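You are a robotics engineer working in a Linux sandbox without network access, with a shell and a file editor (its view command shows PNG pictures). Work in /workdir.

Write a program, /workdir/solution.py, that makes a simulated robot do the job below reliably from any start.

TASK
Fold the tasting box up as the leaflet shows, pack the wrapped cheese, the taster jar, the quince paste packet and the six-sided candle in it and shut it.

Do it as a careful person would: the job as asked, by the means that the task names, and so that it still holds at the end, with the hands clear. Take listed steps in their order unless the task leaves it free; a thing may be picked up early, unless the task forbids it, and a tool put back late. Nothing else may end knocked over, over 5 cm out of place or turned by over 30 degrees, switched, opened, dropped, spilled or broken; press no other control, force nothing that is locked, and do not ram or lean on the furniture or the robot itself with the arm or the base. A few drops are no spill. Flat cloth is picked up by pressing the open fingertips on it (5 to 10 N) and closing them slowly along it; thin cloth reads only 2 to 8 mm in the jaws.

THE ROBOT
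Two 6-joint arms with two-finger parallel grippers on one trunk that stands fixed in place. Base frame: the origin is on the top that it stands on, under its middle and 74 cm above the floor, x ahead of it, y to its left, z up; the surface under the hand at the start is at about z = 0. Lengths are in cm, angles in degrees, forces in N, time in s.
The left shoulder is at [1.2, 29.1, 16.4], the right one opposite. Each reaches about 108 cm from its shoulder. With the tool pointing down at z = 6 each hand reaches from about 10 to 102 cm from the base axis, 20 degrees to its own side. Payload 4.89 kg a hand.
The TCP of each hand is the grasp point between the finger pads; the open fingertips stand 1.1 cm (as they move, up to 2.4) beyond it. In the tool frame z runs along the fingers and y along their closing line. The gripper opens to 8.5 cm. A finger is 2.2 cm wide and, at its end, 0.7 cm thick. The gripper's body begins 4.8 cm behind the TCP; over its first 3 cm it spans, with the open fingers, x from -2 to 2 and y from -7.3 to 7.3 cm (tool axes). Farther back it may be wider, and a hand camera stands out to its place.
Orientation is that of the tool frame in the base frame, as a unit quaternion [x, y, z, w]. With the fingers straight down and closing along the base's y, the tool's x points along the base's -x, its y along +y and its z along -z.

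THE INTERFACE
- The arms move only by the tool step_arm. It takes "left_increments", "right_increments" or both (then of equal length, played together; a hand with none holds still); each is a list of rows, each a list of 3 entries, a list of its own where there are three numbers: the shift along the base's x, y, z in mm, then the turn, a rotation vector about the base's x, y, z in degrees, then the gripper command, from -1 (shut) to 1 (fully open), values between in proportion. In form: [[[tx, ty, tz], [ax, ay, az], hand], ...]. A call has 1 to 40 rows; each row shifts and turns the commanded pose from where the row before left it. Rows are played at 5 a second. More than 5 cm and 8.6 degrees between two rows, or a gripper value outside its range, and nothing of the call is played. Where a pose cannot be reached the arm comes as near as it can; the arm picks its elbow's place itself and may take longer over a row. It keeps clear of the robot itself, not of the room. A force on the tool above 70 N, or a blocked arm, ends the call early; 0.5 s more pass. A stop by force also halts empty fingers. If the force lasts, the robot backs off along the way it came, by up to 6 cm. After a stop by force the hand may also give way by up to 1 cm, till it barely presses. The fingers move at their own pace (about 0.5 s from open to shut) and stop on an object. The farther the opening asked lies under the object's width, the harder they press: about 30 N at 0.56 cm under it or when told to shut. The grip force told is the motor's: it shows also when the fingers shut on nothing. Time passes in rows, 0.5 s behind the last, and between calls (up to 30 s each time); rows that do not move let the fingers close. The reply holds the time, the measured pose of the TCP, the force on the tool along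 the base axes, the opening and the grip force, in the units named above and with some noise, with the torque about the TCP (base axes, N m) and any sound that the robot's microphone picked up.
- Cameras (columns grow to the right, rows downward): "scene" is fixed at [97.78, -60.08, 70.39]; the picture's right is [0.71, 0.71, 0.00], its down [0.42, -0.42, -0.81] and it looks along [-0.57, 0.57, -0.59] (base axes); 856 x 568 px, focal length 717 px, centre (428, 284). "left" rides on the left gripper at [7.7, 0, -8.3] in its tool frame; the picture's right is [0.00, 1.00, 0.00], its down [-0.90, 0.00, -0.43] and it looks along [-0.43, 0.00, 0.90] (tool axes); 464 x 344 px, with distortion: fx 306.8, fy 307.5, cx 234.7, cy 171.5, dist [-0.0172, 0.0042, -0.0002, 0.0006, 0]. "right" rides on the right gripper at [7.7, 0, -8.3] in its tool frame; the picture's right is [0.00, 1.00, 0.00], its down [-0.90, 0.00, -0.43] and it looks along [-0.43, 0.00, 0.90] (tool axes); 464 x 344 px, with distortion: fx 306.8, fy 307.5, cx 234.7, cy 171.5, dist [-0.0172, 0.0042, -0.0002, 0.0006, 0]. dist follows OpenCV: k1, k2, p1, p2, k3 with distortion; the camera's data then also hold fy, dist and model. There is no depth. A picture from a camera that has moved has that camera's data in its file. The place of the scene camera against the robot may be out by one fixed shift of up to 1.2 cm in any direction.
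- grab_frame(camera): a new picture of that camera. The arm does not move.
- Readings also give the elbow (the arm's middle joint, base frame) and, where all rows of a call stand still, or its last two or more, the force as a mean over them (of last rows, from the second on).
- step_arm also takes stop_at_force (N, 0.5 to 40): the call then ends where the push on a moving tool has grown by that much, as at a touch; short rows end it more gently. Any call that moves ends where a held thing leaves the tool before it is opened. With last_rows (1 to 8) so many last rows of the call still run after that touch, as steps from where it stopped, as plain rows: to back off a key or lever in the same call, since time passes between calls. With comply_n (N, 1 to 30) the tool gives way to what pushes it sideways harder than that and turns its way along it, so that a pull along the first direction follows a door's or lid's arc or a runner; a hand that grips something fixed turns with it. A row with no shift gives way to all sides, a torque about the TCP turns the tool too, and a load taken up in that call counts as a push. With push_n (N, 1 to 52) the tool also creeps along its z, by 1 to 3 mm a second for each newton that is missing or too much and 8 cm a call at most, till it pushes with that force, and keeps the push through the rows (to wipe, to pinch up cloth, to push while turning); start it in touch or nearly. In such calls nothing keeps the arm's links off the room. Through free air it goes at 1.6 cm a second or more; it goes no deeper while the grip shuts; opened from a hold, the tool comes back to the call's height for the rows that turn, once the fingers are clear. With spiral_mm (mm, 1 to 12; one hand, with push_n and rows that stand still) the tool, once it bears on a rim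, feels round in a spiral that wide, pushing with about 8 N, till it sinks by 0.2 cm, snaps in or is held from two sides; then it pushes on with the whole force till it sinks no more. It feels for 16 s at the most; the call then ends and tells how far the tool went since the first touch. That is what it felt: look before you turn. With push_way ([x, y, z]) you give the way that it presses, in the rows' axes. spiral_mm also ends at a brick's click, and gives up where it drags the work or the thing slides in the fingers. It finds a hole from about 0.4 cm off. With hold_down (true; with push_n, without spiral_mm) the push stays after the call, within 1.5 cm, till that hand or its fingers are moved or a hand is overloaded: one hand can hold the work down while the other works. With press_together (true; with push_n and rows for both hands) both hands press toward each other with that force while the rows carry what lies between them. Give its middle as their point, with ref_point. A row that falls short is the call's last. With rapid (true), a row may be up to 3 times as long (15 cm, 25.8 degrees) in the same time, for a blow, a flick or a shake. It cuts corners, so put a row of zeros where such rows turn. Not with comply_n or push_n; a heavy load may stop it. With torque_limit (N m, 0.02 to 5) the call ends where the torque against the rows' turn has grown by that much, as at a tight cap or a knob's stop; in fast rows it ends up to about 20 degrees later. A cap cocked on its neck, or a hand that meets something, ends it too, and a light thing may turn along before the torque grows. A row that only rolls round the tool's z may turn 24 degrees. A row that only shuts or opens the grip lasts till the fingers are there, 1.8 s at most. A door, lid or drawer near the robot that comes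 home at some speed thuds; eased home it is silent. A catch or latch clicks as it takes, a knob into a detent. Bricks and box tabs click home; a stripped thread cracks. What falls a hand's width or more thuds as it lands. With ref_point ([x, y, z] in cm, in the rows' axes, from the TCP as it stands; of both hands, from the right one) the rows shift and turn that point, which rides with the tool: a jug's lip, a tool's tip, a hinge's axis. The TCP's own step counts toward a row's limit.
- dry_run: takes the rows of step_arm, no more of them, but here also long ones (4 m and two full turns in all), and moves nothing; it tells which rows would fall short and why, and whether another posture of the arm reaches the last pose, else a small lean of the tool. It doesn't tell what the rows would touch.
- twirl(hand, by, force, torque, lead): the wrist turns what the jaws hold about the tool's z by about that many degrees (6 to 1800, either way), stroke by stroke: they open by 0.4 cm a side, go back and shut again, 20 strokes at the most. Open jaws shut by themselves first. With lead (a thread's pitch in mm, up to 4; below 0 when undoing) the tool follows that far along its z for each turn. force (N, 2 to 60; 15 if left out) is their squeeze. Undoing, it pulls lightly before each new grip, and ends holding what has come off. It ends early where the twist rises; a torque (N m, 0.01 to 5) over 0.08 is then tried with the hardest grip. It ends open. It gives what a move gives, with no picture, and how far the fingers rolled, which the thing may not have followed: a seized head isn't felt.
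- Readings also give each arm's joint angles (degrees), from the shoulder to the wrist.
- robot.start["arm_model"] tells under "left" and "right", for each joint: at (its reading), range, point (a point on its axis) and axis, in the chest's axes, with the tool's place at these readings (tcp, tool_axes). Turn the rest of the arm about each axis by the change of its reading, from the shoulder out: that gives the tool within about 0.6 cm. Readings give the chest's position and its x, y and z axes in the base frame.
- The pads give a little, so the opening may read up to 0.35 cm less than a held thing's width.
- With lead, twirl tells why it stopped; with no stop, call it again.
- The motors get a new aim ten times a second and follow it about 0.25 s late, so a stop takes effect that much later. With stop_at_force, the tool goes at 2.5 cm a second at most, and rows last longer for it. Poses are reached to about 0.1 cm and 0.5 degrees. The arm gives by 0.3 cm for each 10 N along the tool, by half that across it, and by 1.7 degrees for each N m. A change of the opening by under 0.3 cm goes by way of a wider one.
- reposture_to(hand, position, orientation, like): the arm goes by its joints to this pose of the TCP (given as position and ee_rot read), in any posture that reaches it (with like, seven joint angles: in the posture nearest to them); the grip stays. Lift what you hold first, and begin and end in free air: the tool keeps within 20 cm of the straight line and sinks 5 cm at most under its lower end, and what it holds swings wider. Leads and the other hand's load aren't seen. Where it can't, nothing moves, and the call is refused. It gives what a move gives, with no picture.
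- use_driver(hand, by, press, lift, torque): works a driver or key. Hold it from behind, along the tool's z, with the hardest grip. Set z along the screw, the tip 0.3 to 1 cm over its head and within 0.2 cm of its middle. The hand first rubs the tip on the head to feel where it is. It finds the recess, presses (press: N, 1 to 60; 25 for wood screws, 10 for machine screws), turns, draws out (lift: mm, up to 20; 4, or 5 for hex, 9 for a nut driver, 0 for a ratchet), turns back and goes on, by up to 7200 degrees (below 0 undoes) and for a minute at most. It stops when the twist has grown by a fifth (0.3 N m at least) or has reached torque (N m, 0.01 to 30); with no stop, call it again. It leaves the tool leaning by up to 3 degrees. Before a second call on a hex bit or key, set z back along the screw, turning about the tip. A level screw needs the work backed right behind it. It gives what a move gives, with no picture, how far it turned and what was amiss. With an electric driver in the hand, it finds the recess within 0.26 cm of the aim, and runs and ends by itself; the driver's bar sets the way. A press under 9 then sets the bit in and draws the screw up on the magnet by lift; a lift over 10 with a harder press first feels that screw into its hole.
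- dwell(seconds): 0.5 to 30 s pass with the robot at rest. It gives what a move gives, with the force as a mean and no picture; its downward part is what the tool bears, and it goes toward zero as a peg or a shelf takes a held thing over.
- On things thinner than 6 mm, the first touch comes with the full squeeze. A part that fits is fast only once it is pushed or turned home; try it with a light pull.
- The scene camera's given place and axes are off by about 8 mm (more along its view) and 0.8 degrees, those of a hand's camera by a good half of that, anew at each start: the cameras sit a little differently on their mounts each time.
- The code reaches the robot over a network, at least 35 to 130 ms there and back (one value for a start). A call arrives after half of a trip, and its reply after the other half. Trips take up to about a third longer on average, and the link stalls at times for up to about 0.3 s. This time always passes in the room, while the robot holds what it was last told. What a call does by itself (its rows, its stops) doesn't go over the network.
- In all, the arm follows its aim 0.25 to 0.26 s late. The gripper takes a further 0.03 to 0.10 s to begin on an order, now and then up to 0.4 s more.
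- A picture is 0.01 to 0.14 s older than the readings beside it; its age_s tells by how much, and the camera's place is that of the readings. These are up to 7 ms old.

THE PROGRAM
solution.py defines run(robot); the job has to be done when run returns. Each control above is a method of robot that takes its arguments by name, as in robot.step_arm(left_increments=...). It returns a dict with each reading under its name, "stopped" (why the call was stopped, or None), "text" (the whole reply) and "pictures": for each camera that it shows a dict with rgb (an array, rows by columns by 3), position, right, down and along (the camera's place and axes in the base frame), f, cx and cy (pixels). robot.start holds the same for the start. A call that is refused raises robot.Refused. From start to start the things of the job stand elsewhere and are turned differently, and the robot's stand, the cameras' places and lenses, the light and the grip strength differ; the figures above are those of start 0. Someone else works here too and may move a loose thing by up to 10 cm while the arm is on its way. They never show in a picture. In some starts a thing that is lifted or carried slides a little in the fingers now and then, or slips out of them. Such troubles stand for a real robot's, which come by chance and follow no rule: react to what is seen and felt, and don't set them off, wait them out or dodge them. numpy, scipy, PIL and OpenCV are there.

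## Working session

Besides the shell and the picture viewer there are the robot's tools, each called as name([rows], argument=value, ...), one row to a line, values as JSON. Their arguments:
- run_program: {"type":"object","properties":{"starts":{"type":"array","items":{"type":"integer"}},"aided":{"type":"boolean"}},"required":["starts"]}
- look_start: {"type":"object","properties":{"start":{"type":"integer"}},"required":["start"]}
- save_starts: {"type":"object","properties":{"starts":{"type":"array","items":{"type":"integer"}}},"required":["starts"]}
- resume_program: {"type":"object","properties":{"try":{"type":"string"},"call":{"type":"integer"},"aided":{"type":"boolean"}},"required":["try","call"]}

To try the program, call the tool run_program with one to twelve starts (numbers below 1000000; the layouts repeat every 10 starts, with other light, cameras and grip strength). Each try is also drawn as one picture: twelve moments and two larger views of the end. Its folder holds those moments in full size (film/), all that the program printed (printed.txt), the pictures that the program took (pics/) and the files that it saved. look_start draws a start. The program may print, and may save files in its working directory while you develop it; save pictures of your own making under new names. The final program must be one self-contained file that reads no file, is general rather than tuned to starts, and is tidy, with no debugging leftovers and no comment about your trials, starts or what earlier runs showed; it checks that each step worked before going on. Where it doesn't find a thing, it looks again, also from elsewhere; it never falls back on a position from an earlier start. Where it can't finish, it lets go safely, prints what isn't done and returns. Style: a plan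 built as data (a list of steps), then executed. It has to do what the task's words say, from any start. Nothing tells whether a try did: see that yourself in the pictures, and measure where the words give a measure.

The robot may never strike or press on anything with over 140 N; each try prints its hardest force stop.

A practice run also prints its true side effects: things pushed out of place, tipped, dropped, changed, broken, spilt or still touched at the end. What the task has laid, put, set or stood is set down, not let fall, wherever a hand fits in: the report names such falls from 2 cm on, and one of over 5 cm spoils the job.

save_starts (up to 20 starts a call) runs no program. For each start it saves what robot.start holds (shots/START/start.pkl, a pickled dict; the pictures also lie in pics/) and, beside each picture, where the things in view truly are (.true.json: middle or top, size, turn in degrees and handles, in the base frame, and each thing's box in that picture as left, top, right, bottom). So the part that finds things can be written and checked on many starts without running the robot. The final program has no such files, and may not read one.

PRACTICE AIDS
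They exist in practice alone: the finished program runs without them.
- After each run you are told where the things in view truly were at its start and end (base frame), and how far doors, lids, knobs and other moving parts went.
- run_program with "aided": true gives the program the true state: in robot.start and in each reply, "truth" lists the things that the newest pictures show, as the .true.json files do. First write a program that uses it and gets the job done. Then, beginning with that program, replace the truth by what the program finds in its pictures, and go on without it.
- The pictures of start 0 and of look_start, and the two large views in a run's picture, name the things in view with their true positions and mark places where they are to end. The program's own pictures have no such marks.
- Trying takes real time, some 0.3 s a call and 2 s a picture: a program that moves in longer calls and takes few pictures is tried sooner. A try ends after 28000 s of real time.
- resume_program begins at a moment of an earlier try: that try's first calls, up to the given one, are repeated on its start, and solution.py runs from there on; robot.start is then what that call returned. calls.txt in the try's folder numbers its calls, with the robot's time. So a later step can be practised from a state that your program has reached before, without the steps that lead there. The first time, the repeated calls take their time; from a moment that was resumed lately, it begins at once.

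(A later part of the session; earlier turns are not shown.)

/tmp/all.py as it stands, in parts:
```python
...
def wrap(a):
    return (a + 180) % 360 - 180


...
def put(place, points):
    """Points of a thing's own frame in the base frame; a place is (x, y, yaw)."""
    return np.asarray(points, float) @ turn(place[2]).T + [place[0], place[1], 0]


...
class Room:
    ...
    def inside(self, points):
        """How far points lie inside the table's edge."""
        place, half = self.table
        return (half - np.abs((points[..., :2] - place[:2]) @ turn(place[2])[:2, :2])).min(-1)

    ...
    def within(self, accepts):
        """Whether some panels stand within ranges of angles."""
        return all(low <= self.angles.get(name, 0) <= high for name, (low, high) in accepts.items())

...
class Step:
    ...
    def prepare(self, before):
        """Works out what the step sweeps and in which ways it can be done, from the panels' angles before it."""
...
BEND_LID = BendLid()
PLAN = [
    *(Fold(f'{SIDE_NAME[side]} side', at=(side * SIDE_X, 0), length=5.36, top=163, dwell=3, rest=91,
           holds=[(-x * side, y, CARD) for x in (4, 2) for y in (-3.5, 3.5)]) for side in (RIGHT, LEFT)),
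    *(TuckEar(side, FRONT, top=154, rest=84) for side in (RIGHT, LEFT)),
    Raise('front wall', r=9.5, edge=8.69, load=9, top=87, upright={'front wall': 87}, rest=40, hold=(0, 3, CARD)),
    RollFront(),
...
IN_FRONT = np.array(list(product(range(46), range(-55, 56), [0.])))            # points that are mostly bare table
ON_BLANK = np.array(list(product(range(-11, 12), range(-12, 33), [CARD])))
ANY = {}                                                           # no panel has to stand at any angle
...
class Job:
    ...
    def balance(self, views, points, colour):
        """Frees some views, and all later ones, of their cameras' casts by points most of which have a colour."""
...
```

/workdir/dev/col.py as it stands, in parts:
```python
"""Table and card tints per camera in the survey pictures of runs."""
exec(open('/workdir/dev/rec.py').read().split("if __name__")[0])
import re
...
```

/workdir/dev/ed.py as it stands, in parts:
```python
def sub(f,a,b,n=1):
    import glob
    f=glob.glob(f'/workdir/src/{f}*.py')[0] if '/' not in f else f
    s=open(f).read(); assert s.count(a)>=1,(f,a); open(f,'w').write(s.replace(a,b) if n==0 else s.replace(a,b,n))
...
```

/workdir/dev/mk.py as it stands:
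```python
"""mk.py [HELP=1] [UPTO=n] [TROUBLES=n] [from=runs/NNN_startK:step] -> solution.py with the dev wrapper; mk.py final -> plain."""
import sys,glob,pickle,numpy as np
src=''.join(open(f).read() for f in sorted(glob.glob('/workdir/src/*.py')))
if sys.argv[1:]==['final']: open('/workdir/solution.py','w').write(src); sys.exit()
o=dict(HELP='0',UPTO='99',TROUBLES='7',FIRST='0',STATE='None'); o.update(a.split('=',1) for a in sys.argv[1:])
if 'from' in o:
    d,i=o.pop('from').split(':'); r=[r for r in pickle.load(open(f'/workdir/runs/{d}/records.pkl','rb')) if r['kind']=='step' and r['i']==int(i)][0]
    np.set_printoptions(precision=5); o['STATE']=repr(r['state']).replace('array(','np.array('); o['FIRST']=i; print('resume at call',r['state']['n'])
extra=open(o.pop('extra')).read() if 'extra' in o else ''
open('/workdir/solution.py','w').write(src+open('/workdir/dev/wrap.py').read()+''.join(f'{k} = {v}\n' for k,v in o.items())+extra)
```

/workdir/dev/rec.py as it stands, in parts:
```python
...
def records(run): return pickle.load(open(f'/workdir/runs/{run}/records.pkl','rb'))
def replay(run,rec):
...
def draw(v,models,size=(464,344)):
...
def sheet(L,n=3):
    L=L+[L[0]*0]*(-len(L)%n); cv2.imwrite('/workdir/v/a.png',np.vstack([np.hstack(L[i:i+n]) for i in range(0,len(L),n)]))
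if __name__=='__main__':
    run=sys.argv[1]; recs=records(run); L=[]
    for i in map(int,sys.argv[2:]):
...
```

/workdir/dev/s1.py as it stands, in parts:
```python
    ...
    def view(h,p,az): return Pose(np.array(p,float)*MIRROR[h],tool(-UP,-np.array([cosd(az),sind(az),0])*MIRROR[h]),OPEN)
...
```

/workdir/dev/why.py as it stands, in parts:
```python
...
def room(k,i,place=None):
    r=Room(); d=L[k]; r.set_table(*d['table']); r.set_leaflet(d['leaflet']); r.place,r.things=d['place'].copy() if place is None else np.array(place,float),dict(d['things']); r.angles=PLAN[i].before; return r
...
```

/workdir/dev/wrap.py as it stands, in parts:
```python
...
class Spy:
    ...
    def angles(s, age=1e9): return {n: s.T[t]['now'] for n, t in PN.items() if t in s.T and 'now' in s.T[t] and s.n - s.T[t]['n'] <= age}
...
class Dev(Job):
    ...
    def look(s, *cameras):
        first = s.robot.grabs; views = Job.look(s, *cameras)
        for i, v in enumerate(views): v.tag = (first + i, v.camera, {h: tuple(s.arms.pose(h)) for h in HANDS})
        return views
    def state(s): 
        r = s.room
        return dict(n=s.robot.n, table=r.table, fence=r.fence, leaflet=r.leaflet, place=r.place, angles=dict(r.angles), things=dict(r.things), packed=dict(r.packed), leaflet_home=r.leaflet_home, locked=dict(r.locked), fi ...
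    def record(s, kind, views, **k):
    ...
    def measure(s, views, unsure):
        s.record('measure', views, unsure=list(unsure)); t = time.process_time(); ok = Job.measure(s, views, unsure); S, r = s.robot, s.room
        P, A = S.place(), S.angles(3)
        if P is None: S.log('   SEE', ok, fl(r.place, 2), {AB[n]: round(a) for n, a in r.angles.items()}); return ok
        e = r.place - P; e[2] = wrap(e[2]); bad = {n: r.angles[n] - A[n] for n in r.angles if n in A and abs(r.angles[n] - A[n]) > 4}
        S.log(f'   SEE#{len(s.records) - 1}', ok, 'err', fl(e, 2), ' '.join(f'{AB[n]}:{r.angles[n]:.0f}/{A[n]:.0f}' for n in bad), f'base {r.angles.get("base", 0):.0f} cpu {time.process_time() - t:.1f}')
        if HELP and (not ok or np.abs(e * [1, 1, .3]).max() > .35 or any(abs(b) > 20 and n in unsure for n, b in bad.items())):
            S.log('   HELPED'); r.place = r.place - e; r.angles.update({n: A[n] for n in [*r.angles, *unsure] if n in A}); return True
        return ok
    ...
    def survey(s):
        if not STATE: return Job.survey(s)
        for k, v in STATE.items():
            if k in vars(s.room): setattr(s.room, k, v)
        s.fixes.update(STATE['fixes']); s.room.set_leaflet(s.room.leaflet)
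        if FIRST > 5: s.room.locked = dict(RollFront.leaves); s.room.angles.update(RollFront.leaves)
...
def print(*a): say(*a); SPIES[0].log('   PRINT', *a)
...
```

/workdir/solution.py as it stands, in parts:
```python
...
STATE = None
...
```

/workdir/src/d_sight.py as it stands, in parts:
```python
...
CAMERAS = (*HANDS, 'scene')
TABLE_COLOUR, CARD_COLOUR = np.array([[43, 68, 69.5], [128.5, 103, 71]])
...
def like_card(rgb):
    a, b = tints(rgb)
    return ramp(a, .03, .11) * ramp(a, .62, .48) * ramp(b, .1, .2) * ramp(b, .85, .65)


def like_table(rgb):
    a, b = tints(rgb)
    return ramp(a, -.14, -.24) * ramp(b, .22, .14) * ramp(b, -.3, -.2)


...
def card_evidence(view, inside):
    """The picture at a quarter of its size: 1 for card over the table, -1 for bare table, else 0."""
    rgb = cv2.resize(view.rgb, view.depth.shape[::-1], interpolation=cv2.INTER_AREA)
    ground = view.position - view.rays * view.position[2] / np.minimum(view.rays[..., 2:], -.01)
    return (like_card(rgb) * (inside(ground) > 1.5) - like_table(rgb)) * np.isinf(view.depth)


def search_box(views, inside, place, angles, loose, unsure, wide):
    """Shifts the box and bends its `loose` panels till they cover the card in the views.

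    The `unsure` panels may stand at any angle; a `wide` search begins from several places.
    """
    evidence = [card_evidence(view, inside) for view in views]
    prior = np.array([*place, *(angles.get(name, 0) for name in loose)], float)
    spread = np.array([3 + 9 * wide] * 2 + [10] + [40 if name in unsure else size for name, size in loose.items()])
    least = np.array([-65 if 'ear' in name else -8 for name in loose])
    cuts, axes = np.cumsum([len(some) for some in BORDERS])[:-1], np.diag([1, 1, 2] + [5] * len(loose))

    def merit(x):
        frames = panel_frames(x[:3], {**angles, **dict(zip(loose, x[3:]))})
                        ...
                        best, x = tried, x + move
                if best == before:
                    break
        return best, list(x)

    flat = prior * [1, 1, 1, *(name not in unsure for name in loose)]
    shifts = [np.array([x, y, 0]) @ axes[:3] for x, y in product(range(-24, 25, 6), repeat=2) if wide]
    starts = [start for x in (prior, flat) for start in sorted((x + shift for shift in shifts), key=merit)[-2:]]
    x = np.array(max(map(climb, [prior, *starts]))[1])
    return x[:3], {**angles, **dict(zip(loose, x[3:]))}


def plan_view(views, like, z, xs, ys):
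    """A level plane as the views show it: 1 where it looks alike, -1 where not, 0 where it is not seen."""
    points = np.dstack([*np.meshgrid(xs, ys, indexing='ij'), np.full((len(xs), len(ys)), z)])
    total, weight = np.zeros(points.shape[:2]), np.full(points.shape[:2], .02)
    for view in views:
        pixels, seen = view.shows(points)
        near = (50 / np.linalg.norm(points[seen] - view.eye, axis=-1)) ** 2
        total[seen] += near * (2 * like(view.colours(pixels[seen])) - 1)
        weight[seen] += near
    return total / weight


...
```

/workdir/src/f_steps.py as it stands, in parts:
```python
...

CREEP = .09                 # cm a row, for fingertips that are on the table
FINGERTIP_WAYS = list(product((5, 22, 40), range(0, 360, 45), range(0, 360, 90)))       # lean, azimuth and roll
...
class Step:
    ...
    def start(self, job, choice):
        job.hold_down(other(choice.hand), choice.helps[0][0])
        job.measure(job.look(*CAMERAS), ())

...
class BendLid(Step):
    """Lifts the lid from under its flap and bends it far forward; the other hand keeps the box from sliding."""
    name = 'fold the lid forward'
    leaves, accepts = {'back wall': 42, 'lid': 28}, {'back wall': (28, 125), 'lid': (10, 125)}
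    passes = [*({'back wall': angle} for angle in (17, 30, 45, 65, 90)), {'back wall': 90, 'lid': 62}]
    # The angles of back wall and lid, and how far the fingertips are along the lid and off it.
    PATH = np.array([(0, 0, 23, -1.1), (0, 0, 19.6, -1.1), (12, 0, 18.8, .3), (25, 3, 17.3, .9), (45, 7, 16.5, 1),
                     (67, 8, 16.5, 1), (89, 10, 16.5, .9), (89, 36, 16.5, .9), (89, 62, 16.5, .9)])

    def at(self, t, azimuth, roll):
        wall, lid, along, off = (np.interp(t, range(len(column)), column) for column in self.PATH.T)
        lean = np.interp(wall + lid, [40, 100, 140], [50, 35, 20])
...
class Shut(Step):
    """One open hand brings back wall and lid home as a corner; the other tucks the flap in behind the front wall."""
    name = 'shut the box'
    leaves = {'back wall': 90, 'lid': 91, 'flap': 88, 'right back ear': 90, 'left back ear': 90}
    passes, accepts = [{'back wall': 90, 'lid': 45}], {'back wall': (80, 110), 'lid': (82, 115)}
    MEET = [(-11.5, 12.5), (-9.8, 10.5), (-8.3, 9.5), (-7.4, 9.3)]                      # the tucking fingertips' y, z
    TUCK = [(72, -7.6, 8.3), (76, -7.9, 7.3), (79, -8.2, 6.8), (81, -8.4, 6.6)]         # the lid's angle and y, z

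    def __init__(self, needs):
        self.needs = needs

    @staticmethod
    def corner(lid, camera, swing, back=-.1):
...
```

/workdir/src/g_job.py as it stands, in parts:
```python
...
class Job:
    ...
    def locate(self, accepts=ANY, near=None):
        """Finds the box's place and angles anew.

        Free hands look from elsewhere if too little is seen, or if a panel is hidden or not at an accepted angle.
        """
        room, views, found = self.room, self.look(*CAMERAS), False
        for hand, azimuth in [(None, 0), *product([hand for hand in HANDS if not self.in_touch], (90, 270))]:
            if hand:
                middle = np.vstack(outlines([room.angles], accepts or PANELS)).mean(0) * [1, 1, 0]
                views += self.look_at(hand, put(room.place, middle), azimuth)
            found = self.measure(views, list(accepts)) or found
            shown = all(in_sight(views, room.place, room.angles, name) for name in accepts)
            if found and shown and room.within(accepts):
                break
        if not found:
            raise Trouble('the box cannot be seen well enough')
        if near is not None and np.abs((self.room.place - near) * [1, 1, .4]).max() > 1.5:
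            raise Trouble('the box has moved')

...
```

```bash
cd /workdir && cp -r src /tmp/src_060 && python3 - <<'E'
exec(open('/workdir/dev/ed.py').read())
sub('d_',"""    The `unsure` panels may stand at any angle; a `wide` search begins from several places.
""","""    The `unsure` panels are meant to be in ranges but may stand at any angle; a `wide` search tries several places.
""")
sub('d_',"""    x = np.array(max(map(climb, [prior, *starts]))[1])
""","""    if unsure:
        meant = {**angles, **{name: min(90, np.mean(ends)) for name, ends in unsure.items()}}
        starts.append(np.array([*place, *(meant.get(name, 0) for name in loose)]))
    x = np.array(max(map(climb, [prior, *starts]))[1])
""")
sub('g_',"found = self.measure(views, list(accepts)) or found","found = self.measure(views, accepts) or found")
sub('f_',"job.measure(job.look(*CAMERAS), ())","job.measure(job.look(*CAMERAS), ANY)")
sub('f_',"{'back wall': (80, 110), 'lid': (82, 115)}","{'back wall': (80, 110), 'lid': (82, 130)}")
sub('f_',"{'back wall': (28, 125), 'lid': (10, 125)}","{'back wall': (28, 125), 'lid': (10, 130)}")
s=open('dev/wrap.py').read().replace("unsure=list(unsure)","unsure=dict(unsure)").replace("fixes=dict(s.fixes))","fixes=dict(s.fixes), gains=dict(s.gains))").replace("s.fixes.update(STATE['fixes']);","s.fixes.update(STATE['fixes']); s.gains.update(STATE.get('gains', {}));")
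open('dev/wrap.py','w').write(s)
E
grep -n "measure(\|locate(" src/*.py; grep -n "^ANY" src/*.py
cat > dev/e41.py <<'E'
"""old vs new measure on recorded looks with unsure panels"""
exec(open('/workdir/dev/rec.py').read().split("\nif __name__")[0])
ang={}
for s in PLAN: s.prepare(ang); ang=s.after
src=open('/tmp/src_060/d_sight.py').read(); new_sb=search_box
exec(src[src.index('def search_box'):src.index('def plan_view')]); old_sb=search_box
for run in sys.argv[1:]:
    recs=records(run); j0,V=replay(run,recs[0]); j0.balance(V,IN_FRONT,TABLE_COLOUR); j0.balance(V,put(j0.room.place,ON_BLANK),CARD_COLOUR); n=0; step=0
    for i,rec in enumerate(recs):
        if rec['kind']=='step': step=rec['i']
        if rec['kind']!='measure' or not rec['unsure']: continue
        acc=next(s.accepts for s in [PLAN[step],BEND_LID] if list(s.accepts)==list(rec['unsure'])); out=[]; P,A=rec['true']
        for search_box,bal in ((old_sb,'056' not in run),(new_sb,1)):
            j,V=replay(run,rec); j.room.locked=rec['state']['locked']
            for v in V: v.rgb*=j0.gains[v.camera] if bal else 1
            ok=j.measure(V,acc); out.append((ok,[round(j.room.angles.get(k,0)) for k in acc],j.room.within(acc),round(float(np.abs((j.room.place-P)[:2]).max()),2)))
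        T=[round(A.get(k,999)) for k in acc]; n+=1
        if any(not o[0] or np.abs(np.subtract(o[1],T)).max()>12 or o[3]>.3 for o in out): print(run,i,list(acc),T,*out,flush=True)
    print(run,n,'looks')
E
(timeout 550 python3 dev/e41.py 060_start104 060_start108 056_start30 056_start35 056_start38 > /tmp/c0.txt 2>&1 & timeout 550 python3 dev/e41.py 060_start101 060_start109 056_start39 056_start31 > /tmp/c1.txt 2>&1; wait); cat /tmp/c0.txt /tmp/c1.txt
```

```text
src/f_steps.py:80:        job.measure(job.look(*CAMERAS), ANY)
src/f_steps.py:228:            job.measure(job.look(*CAMERAS), list(self.accepts))
src/g_job.py:228:    def measure(self, views, unsure):
src/g_job.py:244:    def locate(self, accepts=ANY, near=None):
src/g_job.py:254:            found = self.measure(views, accepts) or found
src/g_job.py:284:        self.locate(near=place)
src/g_job.py:344:        self.locate(near=place)
src/g_job.py:372:        self.locate()
src/g_job.py:567:                    self.locate(step.accepts)
src/g_job.py:570:                    self.locate(step.needs.accepts)
src/g_job.py:573:                self.locate(step.accepts)
src/g_job.py:10:ANY = {}                                                           # no panel has to stand at any angle
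060_start104 51 ['right wing'] [94] (True, [64], False, 0.1) (True, [64], False, 0.1)
060_start104 52 ['right wing'] [94] (True, [64], False, 0.13) (True, [64], False, 0.13)
060_start104 53 ['right wing'] [94] (True, [64], False, 0.11) (True, [60], False, 0.11)
060_start104 54 ['right wing'] [94] (True, [64], False, 0.11) (True, [64], False, 0.11)
060_start104 55 ['right wing'] [94] (True, [64], False, 0.1) (True, [64], False, 0.1)
060_start104 88 ['back wall', 'lid'] [2, 26] (True, [41, 25], True, 0.08) (True, [41, 25], True, 0.08)
060_start104 93 ['back wall', 'lid'] [87, 89] (True, [-10, -7], False, 0.1) (True, [88, 88], True, 0.09)
060_start104 94 ['back wall', 'lid'] [87, 89] (True, [-10, 2], False, 0.12) (True, [87, 89], True, 0.15)
060_start104 95 ['back wall', 'lid'] [87, 89] (True, [-9, -4], False, 0.14) (True, [87, 89], True, 0.16)
060_start104 96 ['back wall', 'lid'] [87, 89] (True, [-7, -4], False, 0.14) (True, [87, 90], True, 0.18)
060_start104 97 ['back wall', 'lid'] [87, 89] (True, [-7, -6], False, 0.17) (True, [87, 90], True, 0.2)
060_start104 99 ['back wall', 'lid'] [87, 89] (True, [-11, -7], False, 0.14) (True, [87, 89], True, 0.18)
060_start104 100 ['back wall', 'lid'] [87, 89] (True, [-10, -9], False, 0.15) (True, [87, 89], True, 0.18)
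060_start104 101 ['back wall', 'lid'] [87, 89] (True, [-11, -7], False, 0.14) (True, [87, 89], True, 0.17)
060_start104 102 ['back wall', 'lid'] [87, 89] (True, [-8, -8], False, 0.13) (True, [87, 90], True, 0.18)
060_start104 30 looks
060_start108 88 ['back wall', 'lid'] [85, 29] (True, [37, 29], True, 0.12) (True, [37, 29], True, 0.12)
060_start108 101 ['back wall', 'lid'] [88, 94] (True, [89, 114], True, 0.07) (True, [89, 113], True, 0.07)
060_start108 21 looks
056_start30 84 ['back wall', 'lid'] [90, 26] (True, [42, 25], True, 0.14) (True, [42, 25], True, 0.14)
056_start30 14 looks
056_start35 59 ['flap'] [55] (False, [56], True, 0.25) (False, [56], True, 0.25)
056_start35 60 ['flap'] [55] (False, [56], True, 0.25) (False, [56], True, 0.25)
056_start35 85 ['back wall', 'lid'] [90, 26] (True, [42, 24], True, 0.21) (True, [42, 24], True, 0.21)
056_start35 17 looks
056_start38 119 ['back wall', 'lid'] [3, 26] (True, [40, 26], True, 0.07) (True, [40, 26], True, 0.06)
056_start38 120 ['back wall', 'lid'] [3, 26] (True, [41, 25], True, 0.06) (True, [41, 25], True, 0.05)
056_start38 31 looks
060_start101 90 ['back wall', 'lid'] [89, 27] (True, [39, 27], True, 0.03) (True, [39, 27], True, 0.03)
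060_start101 16 looks
060_start109 81 ['back wall', 'lid'] [90, 27] (True, [43, 25], True, 0.1) (True, [43, 25], True, 0.1)
060_start109 16 looks
056_start39 82 ['back wall', 'lid'] [6, 27] (True, [43, 26], True, 0.05) (True, [43, 26], True, 0.05)
056_start39 14 looks
056_start31 94 ['back wall', 'lid'] [89, 27] (True, [39, 26], True, 0.12) (True, [39, 27], True, 0.12)
056_start31 16 looks
```

```bash
cd /workdir && python3 - <<'E'
exec(open('/workdir/dev/ed.py').read())
sub('f_',"list(self.accepts))","self.accepts)")
sub('g_',"ANY = {}                                                           # no panel has to stand at any angle\n","")
sub('f_',"CREEP = .09 ","ANY = {}                    # no panel has to stand at any angle\nCREEP = .09 ")
E
sed -n 136,335p src/f_steps.py; T=1 python3 - <<'E'
exec(open('/workdir/dev/rec.py').read().split("\nif __name__")[0])
run='060_start104'; rec=records(run)[55]; j,V=replay(run,rec); j.room.locked=rec['state']['locked']; P,A=rec['true']
j.measure(V,{'right wing':(68,115)}); print(j.room.angles, len(V))
sheet([draw(v,[(P,A,(0,255,0)),(j.room.place,j.room.angles,(0,0,255))]) for v in V])
E
```

```text
            job.skim(hand, edge, -self.crease.out)
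            r += .1
        job.go(hand, self.crease.edgewise(r, floor, 0, camera), speed=CREEP, still=2)
        job.go(hand, *(self.behind(np.interp(angle, [30, 70], [r, inner]), angle, camera)
                       for angle in [*steps(3, 30, 3), *steps(34, self.top, 5)]), still=3)
        aim = self.top
        for _ in range(self.dwell):
            tip = job.tip(hand) - self.crease.at
            aim += self.top - 2 - np.degrees(np.arctan2(tip[2] - CARD / 2, tip @ self.crease.out - FINGER / 2))
            job.go(hand, self.behind(inner, aim, camera), still=3)
        job.go(hand, *(self.behind(inner, angle, camera) for angle in steps(self.top, 50, 10)),
               self.crease.edgewise(L, 8, 0, camera))


class TuckEar(Step):
    """Sweeps an ear far into the box, low down, so that its soft side wall does not give way."""

    def __init__(self, side, end, top, rest):
        self.panel = f'{SIDE_NAME[side]} {END_NAME[end]} ear'
        self.name, self.side, self.end, self.top = f'tuck in the {self.panel}', side, end, top
        self.crease = Crease((side * SIDE_X, end * EAR_Y), (side, 0), (0, end))
        self.leaves, self.passes, self.accepts = {self.panel: rest}, [{self.panel: 20}], {self.panel: (60, 120)}

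    def behind(self, angle, camera, up=0.):
        off = FINGER / 2 * abs(cosd(angle)) + .7 * abs(sind(angle)) + CARD / 2
        u, s = off * cosd(angle) - 4.3 * sind(angle), off * sind(angle) + 4.3 * cosd(angle)
        return self.crease.pose(u, 1.3 + up, s, np.interp(angle, [45, 135], [14, -8]), 0, camera * self.crease.out, 0.)

    def variants(self):
        for camera in (1, -1):
            way = [self.behind(-65, camera, 7)] + [self.behind(angle, camera) for angle in (-65, 0, 80, self.top)]
            yield Variant(camera, [Part(way, helpers([(-3 * self.side, -3 * self.end, CARD)], way, self.states))])

    def work(self, job, choice):
        hand, camera = choice.hand, choice.how
        job.go(hand, self.behind(-65, camera, 7), self.behind(-65, camera))
        job.go(hand, *(self.behind(angle, camera) for angle in steps(-55, self.top, 8)), still=8)
        job.go(hand, *(self.behind(angle, camera) for angle in steps(140, 65, 15)), self.behind(65, camera, 7))


class Raise(Step):
    """Takes a chain of panels by its side edge, turns it upright about its first crease and lets it down again.

    The fingers push with `load` on the edge, `r` from the crease and `edge` from the box's middle line. At the angle
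    `top` the panels stand `upright`; afterwards they come to `rest`. The other hand presses on the point `hold`.
    """

    def __init__(self, panel, r, edge, load, top, upright, rest, hold):
        self.name, self.panel, self.r, self.edge, self.load = f'fold up the {panel}', panel, r, edge, load
        self.top, self.hold = top, hold
        self.leaves, self.accepts = {panel: rest}, {panel: (rest - 14, rest + 20)}
        self.passes = [*({panel: angle} for angle in (17, 30, 45, 65)), upright]

    def at(self, angle, side, camera, out=0., up=0.):
        panel = PANELS[self.panel]
        x, y = side * (self.edge + FINGER / 2 + out), panel.at[1] + panel.out[1] * self.r * cosd(angle)
        return tip_pose([x, y, self.r * sind(angle) + up], -UP, camera * X)

    def variants(self):
        for how in product((RIGHT, LEFT), (1, -1)):
            way = [self.at(0, *how, 1, 8)] + [self.at(angle, *how, 1) for angle in (0, 45, self.top)]
            yield Variant(how, [Part(way, helpers([self.hold], way, self.states))])

    def lift(self, job, hand, how, first, load):
        """Takes the edge where it stands at a first angle; tells whether it stayed on the fingers up to the top."""
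        inward = -how[0] * X
        way = turn(job.room.place[2]) @ inward
        job.go(hand, self.at(first, *how, .7, 8), self.at(first, *how, .7, .7))
        up = max(-2, .3 - self.r * sind(first)) if first else job.feel_table(hand, self.at(0, *how, .7))
        job.skim(hand, self.at(first, *how, 0, up), inward)
        job.go(hand, self.at(first, *how, -.1, up), speed=CREEP)
        job.arms.press(hand, way, load)

        def felt():
            return job.force(hand) @ inward < -load / 3

        def carry(a, b, pace):
            job.go(hand, *(self.at(angle, *how, -.1, up) for angle in steps(a, b, np.degrees(pace / self.r))), still=3,
                   push_n=load, push_way=list(way))
            return felt()

        held = felt() and carry(first, 40, .4) and carry(40, 62, .4) and carry(62, self.top, .6)
        if held:
            carry(self.top, self.leaves[self.panel] - np.degrees(up / self.r), .7)
        job.arms.back_off(hand, way * (abs(job.tip(hand)[0]) - self.edge - FINGER / 2 - 1.2))
        job.arms.shift(hand, 6 * UP)
        return held

    def work(self, job, choice):
        for again in range(3):
            first = job.room.angles.get(self.panel, 0)
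            if self.lift(job, choice.hand, choice.how, min(first, 38) * (first > 10 and again < 2), self.load + again):
                return
            job.measure(job.look(*CAMERAS), self.accepts)
        raise Trouble(f'the {self.panel} slips off the fingers')


class RollFront(Step):
    """Rolls the inner wall over the ears and down; the other hand then presses its tabs home."""
    name = 'roll the inner wall over and click its tabs home'
    leaves = {'front wall': 90, 'wall top': 90, 'inner wall': 90, 'right side': 90, 'left side': 90,
              'right front ear': 90, 'left front ear': 90}
    accepts = {'front wall': (72, 180)}
    SPRUNG = {'front wall': 52, 'wall top': 40, 'inner wall': 62}

    @staticmethod
    def way(camera, rolled=False):
        crease = Crease((2.5 * camera, FRONT_Y), (0, -1), (camera, 0))
        if rolled:
            way = [crease.astride(u, z, OPEN, 25) for u, z in ((-1, 13), (-2.7, 7.6), (-7.2, 7.2))]
        else:
            way = [crease.astride(12.5, 9.5, 4, 25), crease.astride(11.7, 5.2, 4, 25)]
            way += [crease.astride(9.3 * cosd(angle) + .7 * sind(angle), 9.3 * sind(angle), 4, 25)
                    for angle in steps(35, 90, 5)]
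        for angle in steps(95 if rolled else 5, 160, 5):
            top = min(90, angle)
            u = -.62 * sind(top) - 3.7 * sind(angle) + np.interp(angle, [0, 65], [.8, CARD / 2]) * cosd(angle)
            z = 5.45 + .62 * cosd(top) + np.interp(angle, [0, 60], [3.3, 3.7]) * cosd(angle) + CARD / 2 * sind(angle)
            lean = np.interp(angle, [90, 135, 160], [25, 10, 0])
            outer = .17 + np.interp(angle, [75, 105], [.7, 0])
            way.append(crease.astride(u, z, max(4 if angle < 60 else 0, (outer - u) / cosd(lean)), lean))
        return way + [crease.astride(-.7, 2, .85)]

    def variants(self):
        for camera in (1, -1):
            way = self.way(camera)
            key, tops = [way[i] for i in (0, 1, 13, 31, -1)], [(-x * camera, -9.35, 5.8) for x in (6, 7.5)]
            yield Variant(camera, [Part(key, helpers([(0, 3, CARD)], key, self.states)),
                                   Part(way[-1:], helpers(tops, way[-1:], [self.after], (15, 30, 45), .5))])

    @staticmethod
    def clicked(job):
        return job.arms.heard.count('click') >= 2

    def do(self, job, choice):
        if not self.done(job.room):
            job.arms.heard, job.room.locked = [], {}
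        if not self.clicked(job):
            super().do(job, choice)
        job.room.locked = self.leaves

    def work(self, job, choice):
        hand, second, top = choice.hand, other(choice.hand), choice.helps[1][0]
        way = self.way(choice.how, job.room.angles.get('inner wall', 0) > 20)
        job.room.angles.update(self.SPRUNG)
        job.go(hand, *way[:-1])
        job.room.angles = dict(self.after)
        self.draw_in(job, hand, way[-1])
        job.let_go(second)
        for again in range(3):
            if self.clicked(job):
                break
            if again:
                self.draw_in(job, hand, way[-1])
            job.bring({second: placed(job.room.place, moved(top, 3 * UP))}, stay=hand)
            job.go(second, moved(top, 1.3 * UP))
            job.arms.touch(second, -2 * UP, 5)
            for force in (15, 28, 42):
                if force < 20 or not self.clicked(job):
                    job.arms.press(second, -UP, force)
            job.arms.back_off(second, 4 * UP)
        job.go(hand, moved(way[-1], w=4), still=2)
        job.go(hand, moved(way[-1], 7 * UP, 4))
        if not self.clicked(job):
            job.room.angles.update(self.SPRUNG)
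            raise Trouble('the tabs did not click')

    @staticmethod
    def draw_in(job, hand, pinch):
        """Squeezes the two walls together and lifts, till the tabs have come over the base to their slots."""
        job.go(hand, moved(pinch, .3 * Y, 0), still=3)
        for up in (.3, .6, .9, 1.2):
            close = job.arms.width(hand) < 1.05
            job.go(hand, moved(pinch, up * UP, 0), still=3)
            if close:
                break
        job.go(hand, moved(pinch, up / 2 * UP), still=3)


class Pack(Step):
    """Sets a thing down in a quarter of the tray, with the fingers across that quarter's diagonal."""

    def __init__(self, thing, side, end):
        self.name, self.thing = f'pack the {thing}', thing
        self.slots = [np.array([3.7 * side, 3.7 * end, -45 * side * end + spin]) for spin in (0, 180)]

    def variants(self):
        for slot in self.slots:
            grip = placed(slot, grasp(self.thing))
            yield Variant(slot, [Part([moved(grip, 10 * UP), grip], None)])

    def do(self, job, choice):
        job.pack(self.thing, self.slots)

    def done(self, room):
        return self.thing in room.packed


def lid_point(wall, lid, a, n=0., x=0.):
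    """The point a along the lid from its hinge and n off its outer face."""
{'right side': 90, 'right back ear': np.float64(93.0), 'right front ear': 90, 'left side': 90, 'left back ear': np.float64(94.2394055812087), 'left front ear': 90, 'front wall': 90, 'wall top': 90, 'inner wall': 90, 'back wall': np.float64(3.19747198717507), 'right wing': np.float64(64.1538647051413), 'base': np.float64(-0.1500570333927931)} 7
```

View /workdir/v/a.png

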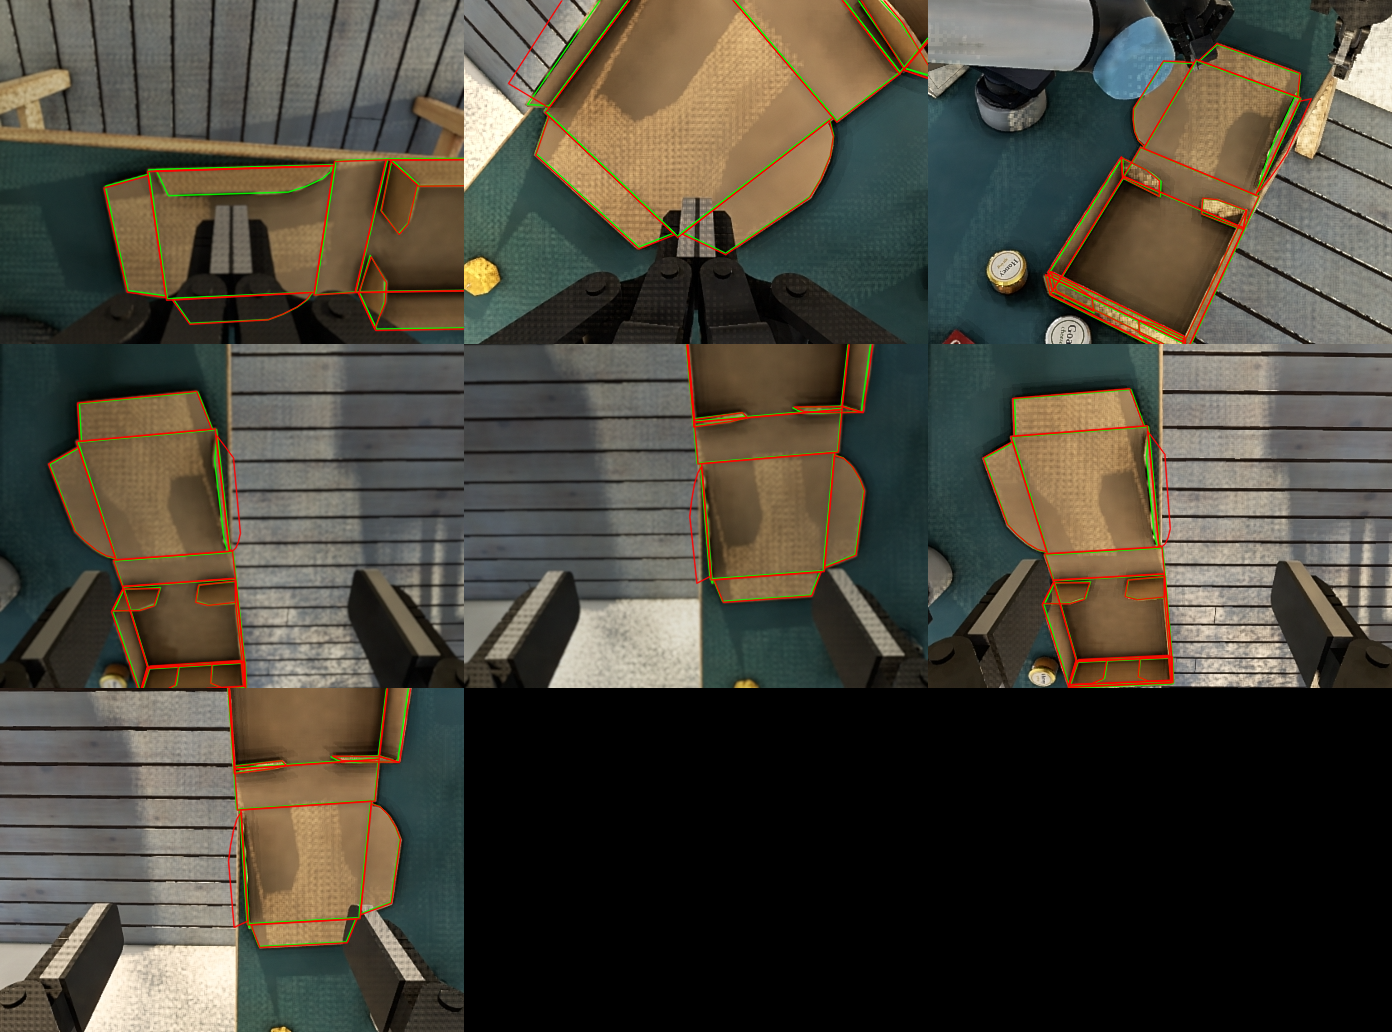

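```bash
cd /workdir && cp -r src /tmp/src_061 && python3 - <<'E'
exec(open('/workdir/dev/ed.py').read())
sub('d_',"""    \"\"\"The picture at a quarter of its size: 1 for card over the table, -1 for bare table, else 0.\"\"\"
""","""    \"\"\"The picture at a quarter of its size: 1 for card over the table, -1 for bare table, a little less for floor.\"\"\"
""".replace("a little less for floor","under 0 for the floor"))
sub('d_',"""    return (like_card(rgb) * (inside(ground) > 1.5) - like_table(rgb)) * np.isinf(view.depth)
""","""    card = like_card(rgb)
    return (np.where(inside(ground) > 1.5, card, .3 * (card - 1)) - like_table(rgb)) * np.isinf(view.depth)
""")
s=open('dev/e41.py').read()
s=s.replace("src=open('/tmp/src_060/d_sight.py').read(); new_sb=search_box","src=open('/tmp/src_061/d_sight.py').read(); new_sb=card_evidence").replace("exec(src[src.index('def search_box'):src.index('def plan_view')]); old_sb=search_box","exec(src[src.index('def card_evidence'):src.index('def search_box')]); old_sb=card_evidence")
s=s.replace("for search_box,bal in ((old_sb,'056' not in run),(new_sb,1))","for card_evidence,bal in ((old_sb,1),(new_sb,1))").replace(" or not rec['unsure']: continue",": continue").replace("acc=next(s.accepts for s in [PLAN[step],BEND_LID] if list(s.accepts)==list(rec['unsure']))","acc=next((s.accepts for s in [PLAN[step],BEND_LID] if list(s.accepts)==list(rec['unsure'])),{})")
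s=s.replace("if any(not o[0] or np.abs(np.subtract(o[1],T)).max()>12 or o[3]>.3 for o in out)","if out[0][0]!=out[1][0] or np.abs(np.subtract(out[0][1],out[1][1])).max(initial=0)>5 or abs(out[0][3]-out[1][3])>.08")
open('dev/e42.py','w').write(s)
E
(timeout 550 python3 dev/e42.py 060_start104 060_start108 056_start30 056_start35 056_start38 > /tmp/c0.txt 2>&1 & timeout 550 python3 dev/e42.py 060_start101 060_start109 056_start39 056_start31 > /tmp/c1.txt 2>&1; wait); cat /tmp/c0.txt /tmp/c1.txt
```

```text
060_start104 51 ['right wing'] [94] (True, [64], False, 0.1) (True, [94], True, 0.1)
060_start104 52 ['right wing'] [94] (True, [64], False, 0.13) (True, [93], True, 0.13)
060_start104 53 ['right wing'] [94] (True, [60], False, 0.11) (True, [93], True, 0.11)
060_start104 54 ['right wing'] [94] (True, [64], False, 0.11) (True, [93], True, 0.11)
060_start104 55 ['right wing'] [94] (True, [64], False, 0.1) (True, [93], True, 0.09)
060_start104 58 ['right wing'] [98] (True, [95], True, 0.17) (True, [105], True, 0.17)
060_start104 74 looks
060_start108 64 looks
056_start30 56 looks
056_start35 51 ['right wing'] [93] (True, [83], True, 0.18) (True, [100], True, 0.2)
056_start35 60 ['flap'] [55] (False, [56], True, 0.25) (True, [67], True, 0.61)
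056_start35 61 ['flap'] [55] (True, [50], True, 0.24) (True, [58], True, 0.26)
056_start35 58 looks
056_start38 125 ['back wall', 'lid'] [88, 94] (True, [89, 99], True, 0.06) (True, [94, 97], True, 0.18)
056_start38 88 looks
060_start101 61 looks
060_start109 57 looks
056_start39 56 looks
056_start31 62 looks
```

```bash
cd /workdir && awk 'length>120{print FILENAME": "FNR}' src/*.py; grep -n "def card_evidence" -A8 src/d_sight.py; diff -r /tmp/src_final_a src; (NT=5 timeout 400 bash dev/mocks.sh 29 8; python3 dev/ms.py 29 8)
```

```text
239:def card_evidence(view, inside):
240-    """The picture at a quarter of its size: 1 for card over the table, -1 for bare table, under 0 for the floor."""
241-    rgb = cv2.resize(view.rgb, view.depth.shape[::-1], interpolation=cv2.INTER_AREA)
242-    ground = view.position - view.rays * view.position[2] / np.minimum(view.rays[..., 2:], -.01)
243-    card = like_card(rgb)
244-    return (np.where(inside(ground) > 1.5, card, .3 * (card - 1)) - like_table(rgb)) * np.isinf(view.depth)
245-
246-
247-def search_box(views, inside, place, angles, loose, unsure, wide):
diff -r /tmp/src_final_a/d_sight.py src/d_sight.py
5a6
> TABLE_COLOUR, CARD_COLOUR = np.array([[43, 68, 69.5], [128.5, 103, 71]])
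58c59
<     def __init__(self, camera, picture, poses, fixes):
---
>     def __init__(self, camera, picture, poses, fixes, gains=1.):
60c61
<         self.rgb = picture['rgb'].astype(np.float32)
---
>         self.rgb = np.float32(picture['rgb'] * gains)
114a116,126
> def white_balance(views, points, colour):
>     """The gains for red, green and blue that give a colour to those of some points that come near it in the views."""
>     colours = np.vstack([view.colours(pixels[seen]) for view in views for pixels, seen in [view.shows(points)]])
>     colours, found = colours[(colours[:, 1] > .4 * colour[1]) & (colours[:, 1] < 1.8 * colour[1])], colour
>     for within in (.25, .2, .15, .15):
>         alike = np.hypot(*(a - b for a, b in zip(tints(colours), tints(found)))) < within
>         if alike.sum() > 60:
>             found = np.median(colours[alike] / colours[alike, 1:2], 0) * np.median(colours[alike, 1])
>     return colour / found * found[1] / colour[1]
> 
> 
228c240
<     """The picture at a quarter of its size: 1 for card over the table, -1 for bare table, else 0."""
---
>     """The picture at a quarter of its size: 1 for card over the table, -1 for bare table, under 0 for the floor."""
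231c243,244
<     return (like_card(rgb) * (inside(ground) > 1.5) - like_table(rgb)) * np.isinf(view.depth)
---
>     card = like_card(rgb)
>     return (np.where(inside(ground) > 1.5, card, .3 * (card - 1)) - like_table(rgb)) * np.isinf(view.depth)
237c250
<     The `unsure` panels may stand at any angle; a `wide` search begins from several places.
---
>     The `unsure` panels are meant to be in ranges but may stand at any angle; a `wide` search tries several places.
272a286,288
>     if unsure:
>         meant = {**angles, **{name: min(90, np.mean(ends)) for name, ends in unsure.items()}}
>         starts.append(np.array([*place, *(meant.get(name, 0) for name in loose)]))
diff -r /tmp/src_final_a/f_steps.py src/f_steps.py
4a5
> ANY = {}                    # no panel has to stand at any angle
5a7
> FINGERTIP_WAYS = list(product((5, 22, 40), range(0, 360, 45), range(0, 360, 90)))       # lean, azimuth and roll
79c81,85
<         job.measure(job.look(*CAMERAS), ())
---
>         job.measure(job.look(*CAMERAS), ANY)
> 
>     def finish(self, job):
>         """Finishes what a failed try has nearly done, if the step has a way to; tells whether it did."""
>         return False
223c229
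<             job.measure(job.look(*CAMERAS), list(self.accepts))
---
>             job.measure(job.look(*CAMERAS), self.accepts)
338c344
<     leaves, accepts = {'back wall': 42, 'lid': 28}, {'back wall': (28, 125), 'lid': (10, 125)}
---
>     leaves, accepts = {'back wall': 42, 'lid': 28}, {'back wall': (28, 125), 'lid': (10, 130)}
370c376
<     passes, accepts = [{'back wall': 90, 'lid': 45}], {'back wall': (80, 110), 'lid': (82, 115)}
---
>     passes, accepts = [{'back wall': 90, 'lid': 45}], {'back wall': (80, 110), 'lid': (82, 130)}
391c397
<         spots = [(-16, 13)] * 3 + [self.MEET[-1], self.TUCK[-1][1:]]
---
>         spots = [(-16, 13)] * 3 + [self.MEET[-1], self.TUCK[-1][1:], (-16, 13)]
395,396c401,402
<             way += [self.corner(lid, camera, swing) for lid in (40, 68, 81)]
<             yield Variant((camera, swing), [Part(way, leaving_room(tucks, way, least=0), presses=False)])
---
>             way += [self.corner(lid, camera, swing) for lid in (40, 68, 81, 93)]
>             yield Variant((camera, swing), [Part(way, leaving_room(tucks, way[:-1], least=0), presses=False)])
421a428,441
> 
>     def finish(self, job):
>         """A lid that is down already only has to be pressed home."""
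>         if not self.done(job.room):
>             return False
>         spot = lid_point(88, 93, 13, CARD / 2)
>         hand, grip, _ = job.approach([leaning(spot, *how) for how in FINGERTIP_WAYS], np.zeros(3), 'press the lid')
>         job.in_touch.add(hand)
>         job.go(hand, moved(grip, 3.5 * UP))
>         job.arms.touch(hand, -3.5 * UP, 8)
>         if job.tip(hand)[2] > spot[2] + .6:
>             raise Trouble('the lid does not go home')
>         job.let_go(hand)
>         return True
diff -r /tmp/src_final_a/g_job.py src/g_job.py
8c8,9
< ANY = {}                                                           # no panel has to stand at any angle
---
> IN_FRONT = np.array(list(product(range(46), range(-55, 56), [0.])))            # points that are mostly bare table
> ON_BLANK = np.array(list(product(range(-11, 12), range(-12, 33), [CARD])))
17a19
>         self.gains = {camera: np.ones(3) for camera in CAMERAS}
137,138c139,149
<         return [View(camera, self.robot.grab_frame(camera=camera)['pictures'][camera], poses, self.fixes)
<                 for camera in cameras]
---
>         pictures = {camera: self.robot.grab_frame(camera=camera)['pictures'][camera] for camera in cameras}
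>         return [View(camera, picture, poses, self.fixes, self.gains[camera]) for camera, picture in pictures.items()]
> 
>     def balance(self, views, points, colour):
>         """Frees some views, and all later ones, of their cameras' casts by points most of which have a colour."""
>         for camera in CAMERAS:
>             own = [view for view in views if view.camera == camera]
>             gains = white_balance(own, points, colour)
>             self.gains[camera] = self.gains[camera] * gains
>             for view in own:
>                 view.rgb *= gains
198a210
>             self.balance(views, IN_FRONT, TABLE_COLOUR)
202a215
>             self.balance(views, put(place, ON_BLANK), CARD_COLOUR)
240c253
<             found = self.measure(views, list(accepts)) or found
---
>             found = self.measure(views, accepts) or found
317a331,346
>     def approach(self, grips, move, purpose):
>         """Brings a hand over the one of some grips on the box that is best for a move.
> 
>         Gives the hand, the grip and as much of the move as it can make.
>         """
>         room, place = self.room, self.room.place
>         hand, grip, part = room.best_stroke(grips, place, move, box_slabs(NOWHERE, room.angles), room.slabs())
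>         move = part * move
>         later = [placed(place + t * move, moved(grip, up * UP)) for t in (0, .5, 1) for up in (0, 12)]
>         swept = tall_ones(slab for t in steps(0, 1, .1) for slab in box_slabs(place + t * move, room.angles))
>         if not part or not self.get_to(hand, self.above(hand, placed(place, grip), (14, 10, 7)), *later, swept=swept):
>             raise Trouble(f'no hand can {purpose}')
>         self.locate(near=place)
>         self.bring({hand: placed(room.place, moved(grip, 7 * UP))})
>         return hand, grip, move
> 
329,330c358
<             grips = [leaning((0, y, CARD), lean, *how) for lean in (5, 22, 40) for y in (0, 5)
<                      for how in product(range(0, 360, 45), range(0, 360, 90))]
---
>             grips = [leaning((0, y, CARD), *how) for how in FINGERTIP_WAYS for y in (0, 5)]
332,339c360
<         hand, grip, part = room.best_stroke(grips, room.place, move, box_slabs(NOWHERE, room.angles), room.slabs())
<         place, move = room.place, part * move
<         later = [placed(place + t * move, moved(grip, up * UP)) for t in (0, .5, 1) for up in (0, 12)]
<         swept = tall_ones(slab for t in steps(0, 1, .1) for slab in box_slabs(place + t * move, room.angles))
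<         if not part or not self.get_to(hand, self.above(hand, placed(place, grip), (14, 10, 7)), *later, swept=swept):
<             raise Trouble('no hand can slide the box')
<         self.locate(near=place)
<         self.bring({hand: placed(room.place, moved(grip, 7 * UP))})
---
>         hand, grip, move = self.approach(grips, move, 'slide the box')
516c537,538
<         room, step, slides = self.room, coming[0], 0
---
>         room, step = self.room, coming[0]
>         slides = 0 if room.angles.get('lid', 0) < 60 else 3            # a lid that is down covers the side walls
523c545
<             afresh = not slides and room.failures in (2, 4) and room.angles.get('lid', 0) < 60
---
>             afresh = not slides and room.failures in (2, 4)
548c570,571
<                 step.do(self, self.arrange(coming))
---
>                 if not (self.room.failures and step.finish(self)):
>                     step.do(self, self.arrange(coming))
29 {'room right': -0.3} s s s s L1.5 R1.9 s R R R s R s L s L s L L s R L p R <HIGH> LF p <pack the jar: no hand can pack the jar> p L L L L1.4{'room right': -0.2} s L <HIGH> LF <left 0 calls 450> t 1208 noroute 6
8 LF s s L L s L L L s L R R s R R R R p L L p L L R s L LF <left 0 calls 385> t 1064 noroute 3
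```

```bash
cd /workdir && python3 dev/mk.py final && python3 -c "import ast;ast.parse(open('solution.py').read())" && wc -l solution.py && grep -n -i "truth\|open(\|pickle\|start [0-9]\|trial\|debug\|FORCED" solution.py; md5sum solution.py; cp solution.py /tmp/final_b.py; rm -rf /tmp/src_final_b; cp -r src /tmp/src_final_b
```

```text
2270 solution.py
3dd0166a75eba147b2376e0eaa8728a1  solution.py
```

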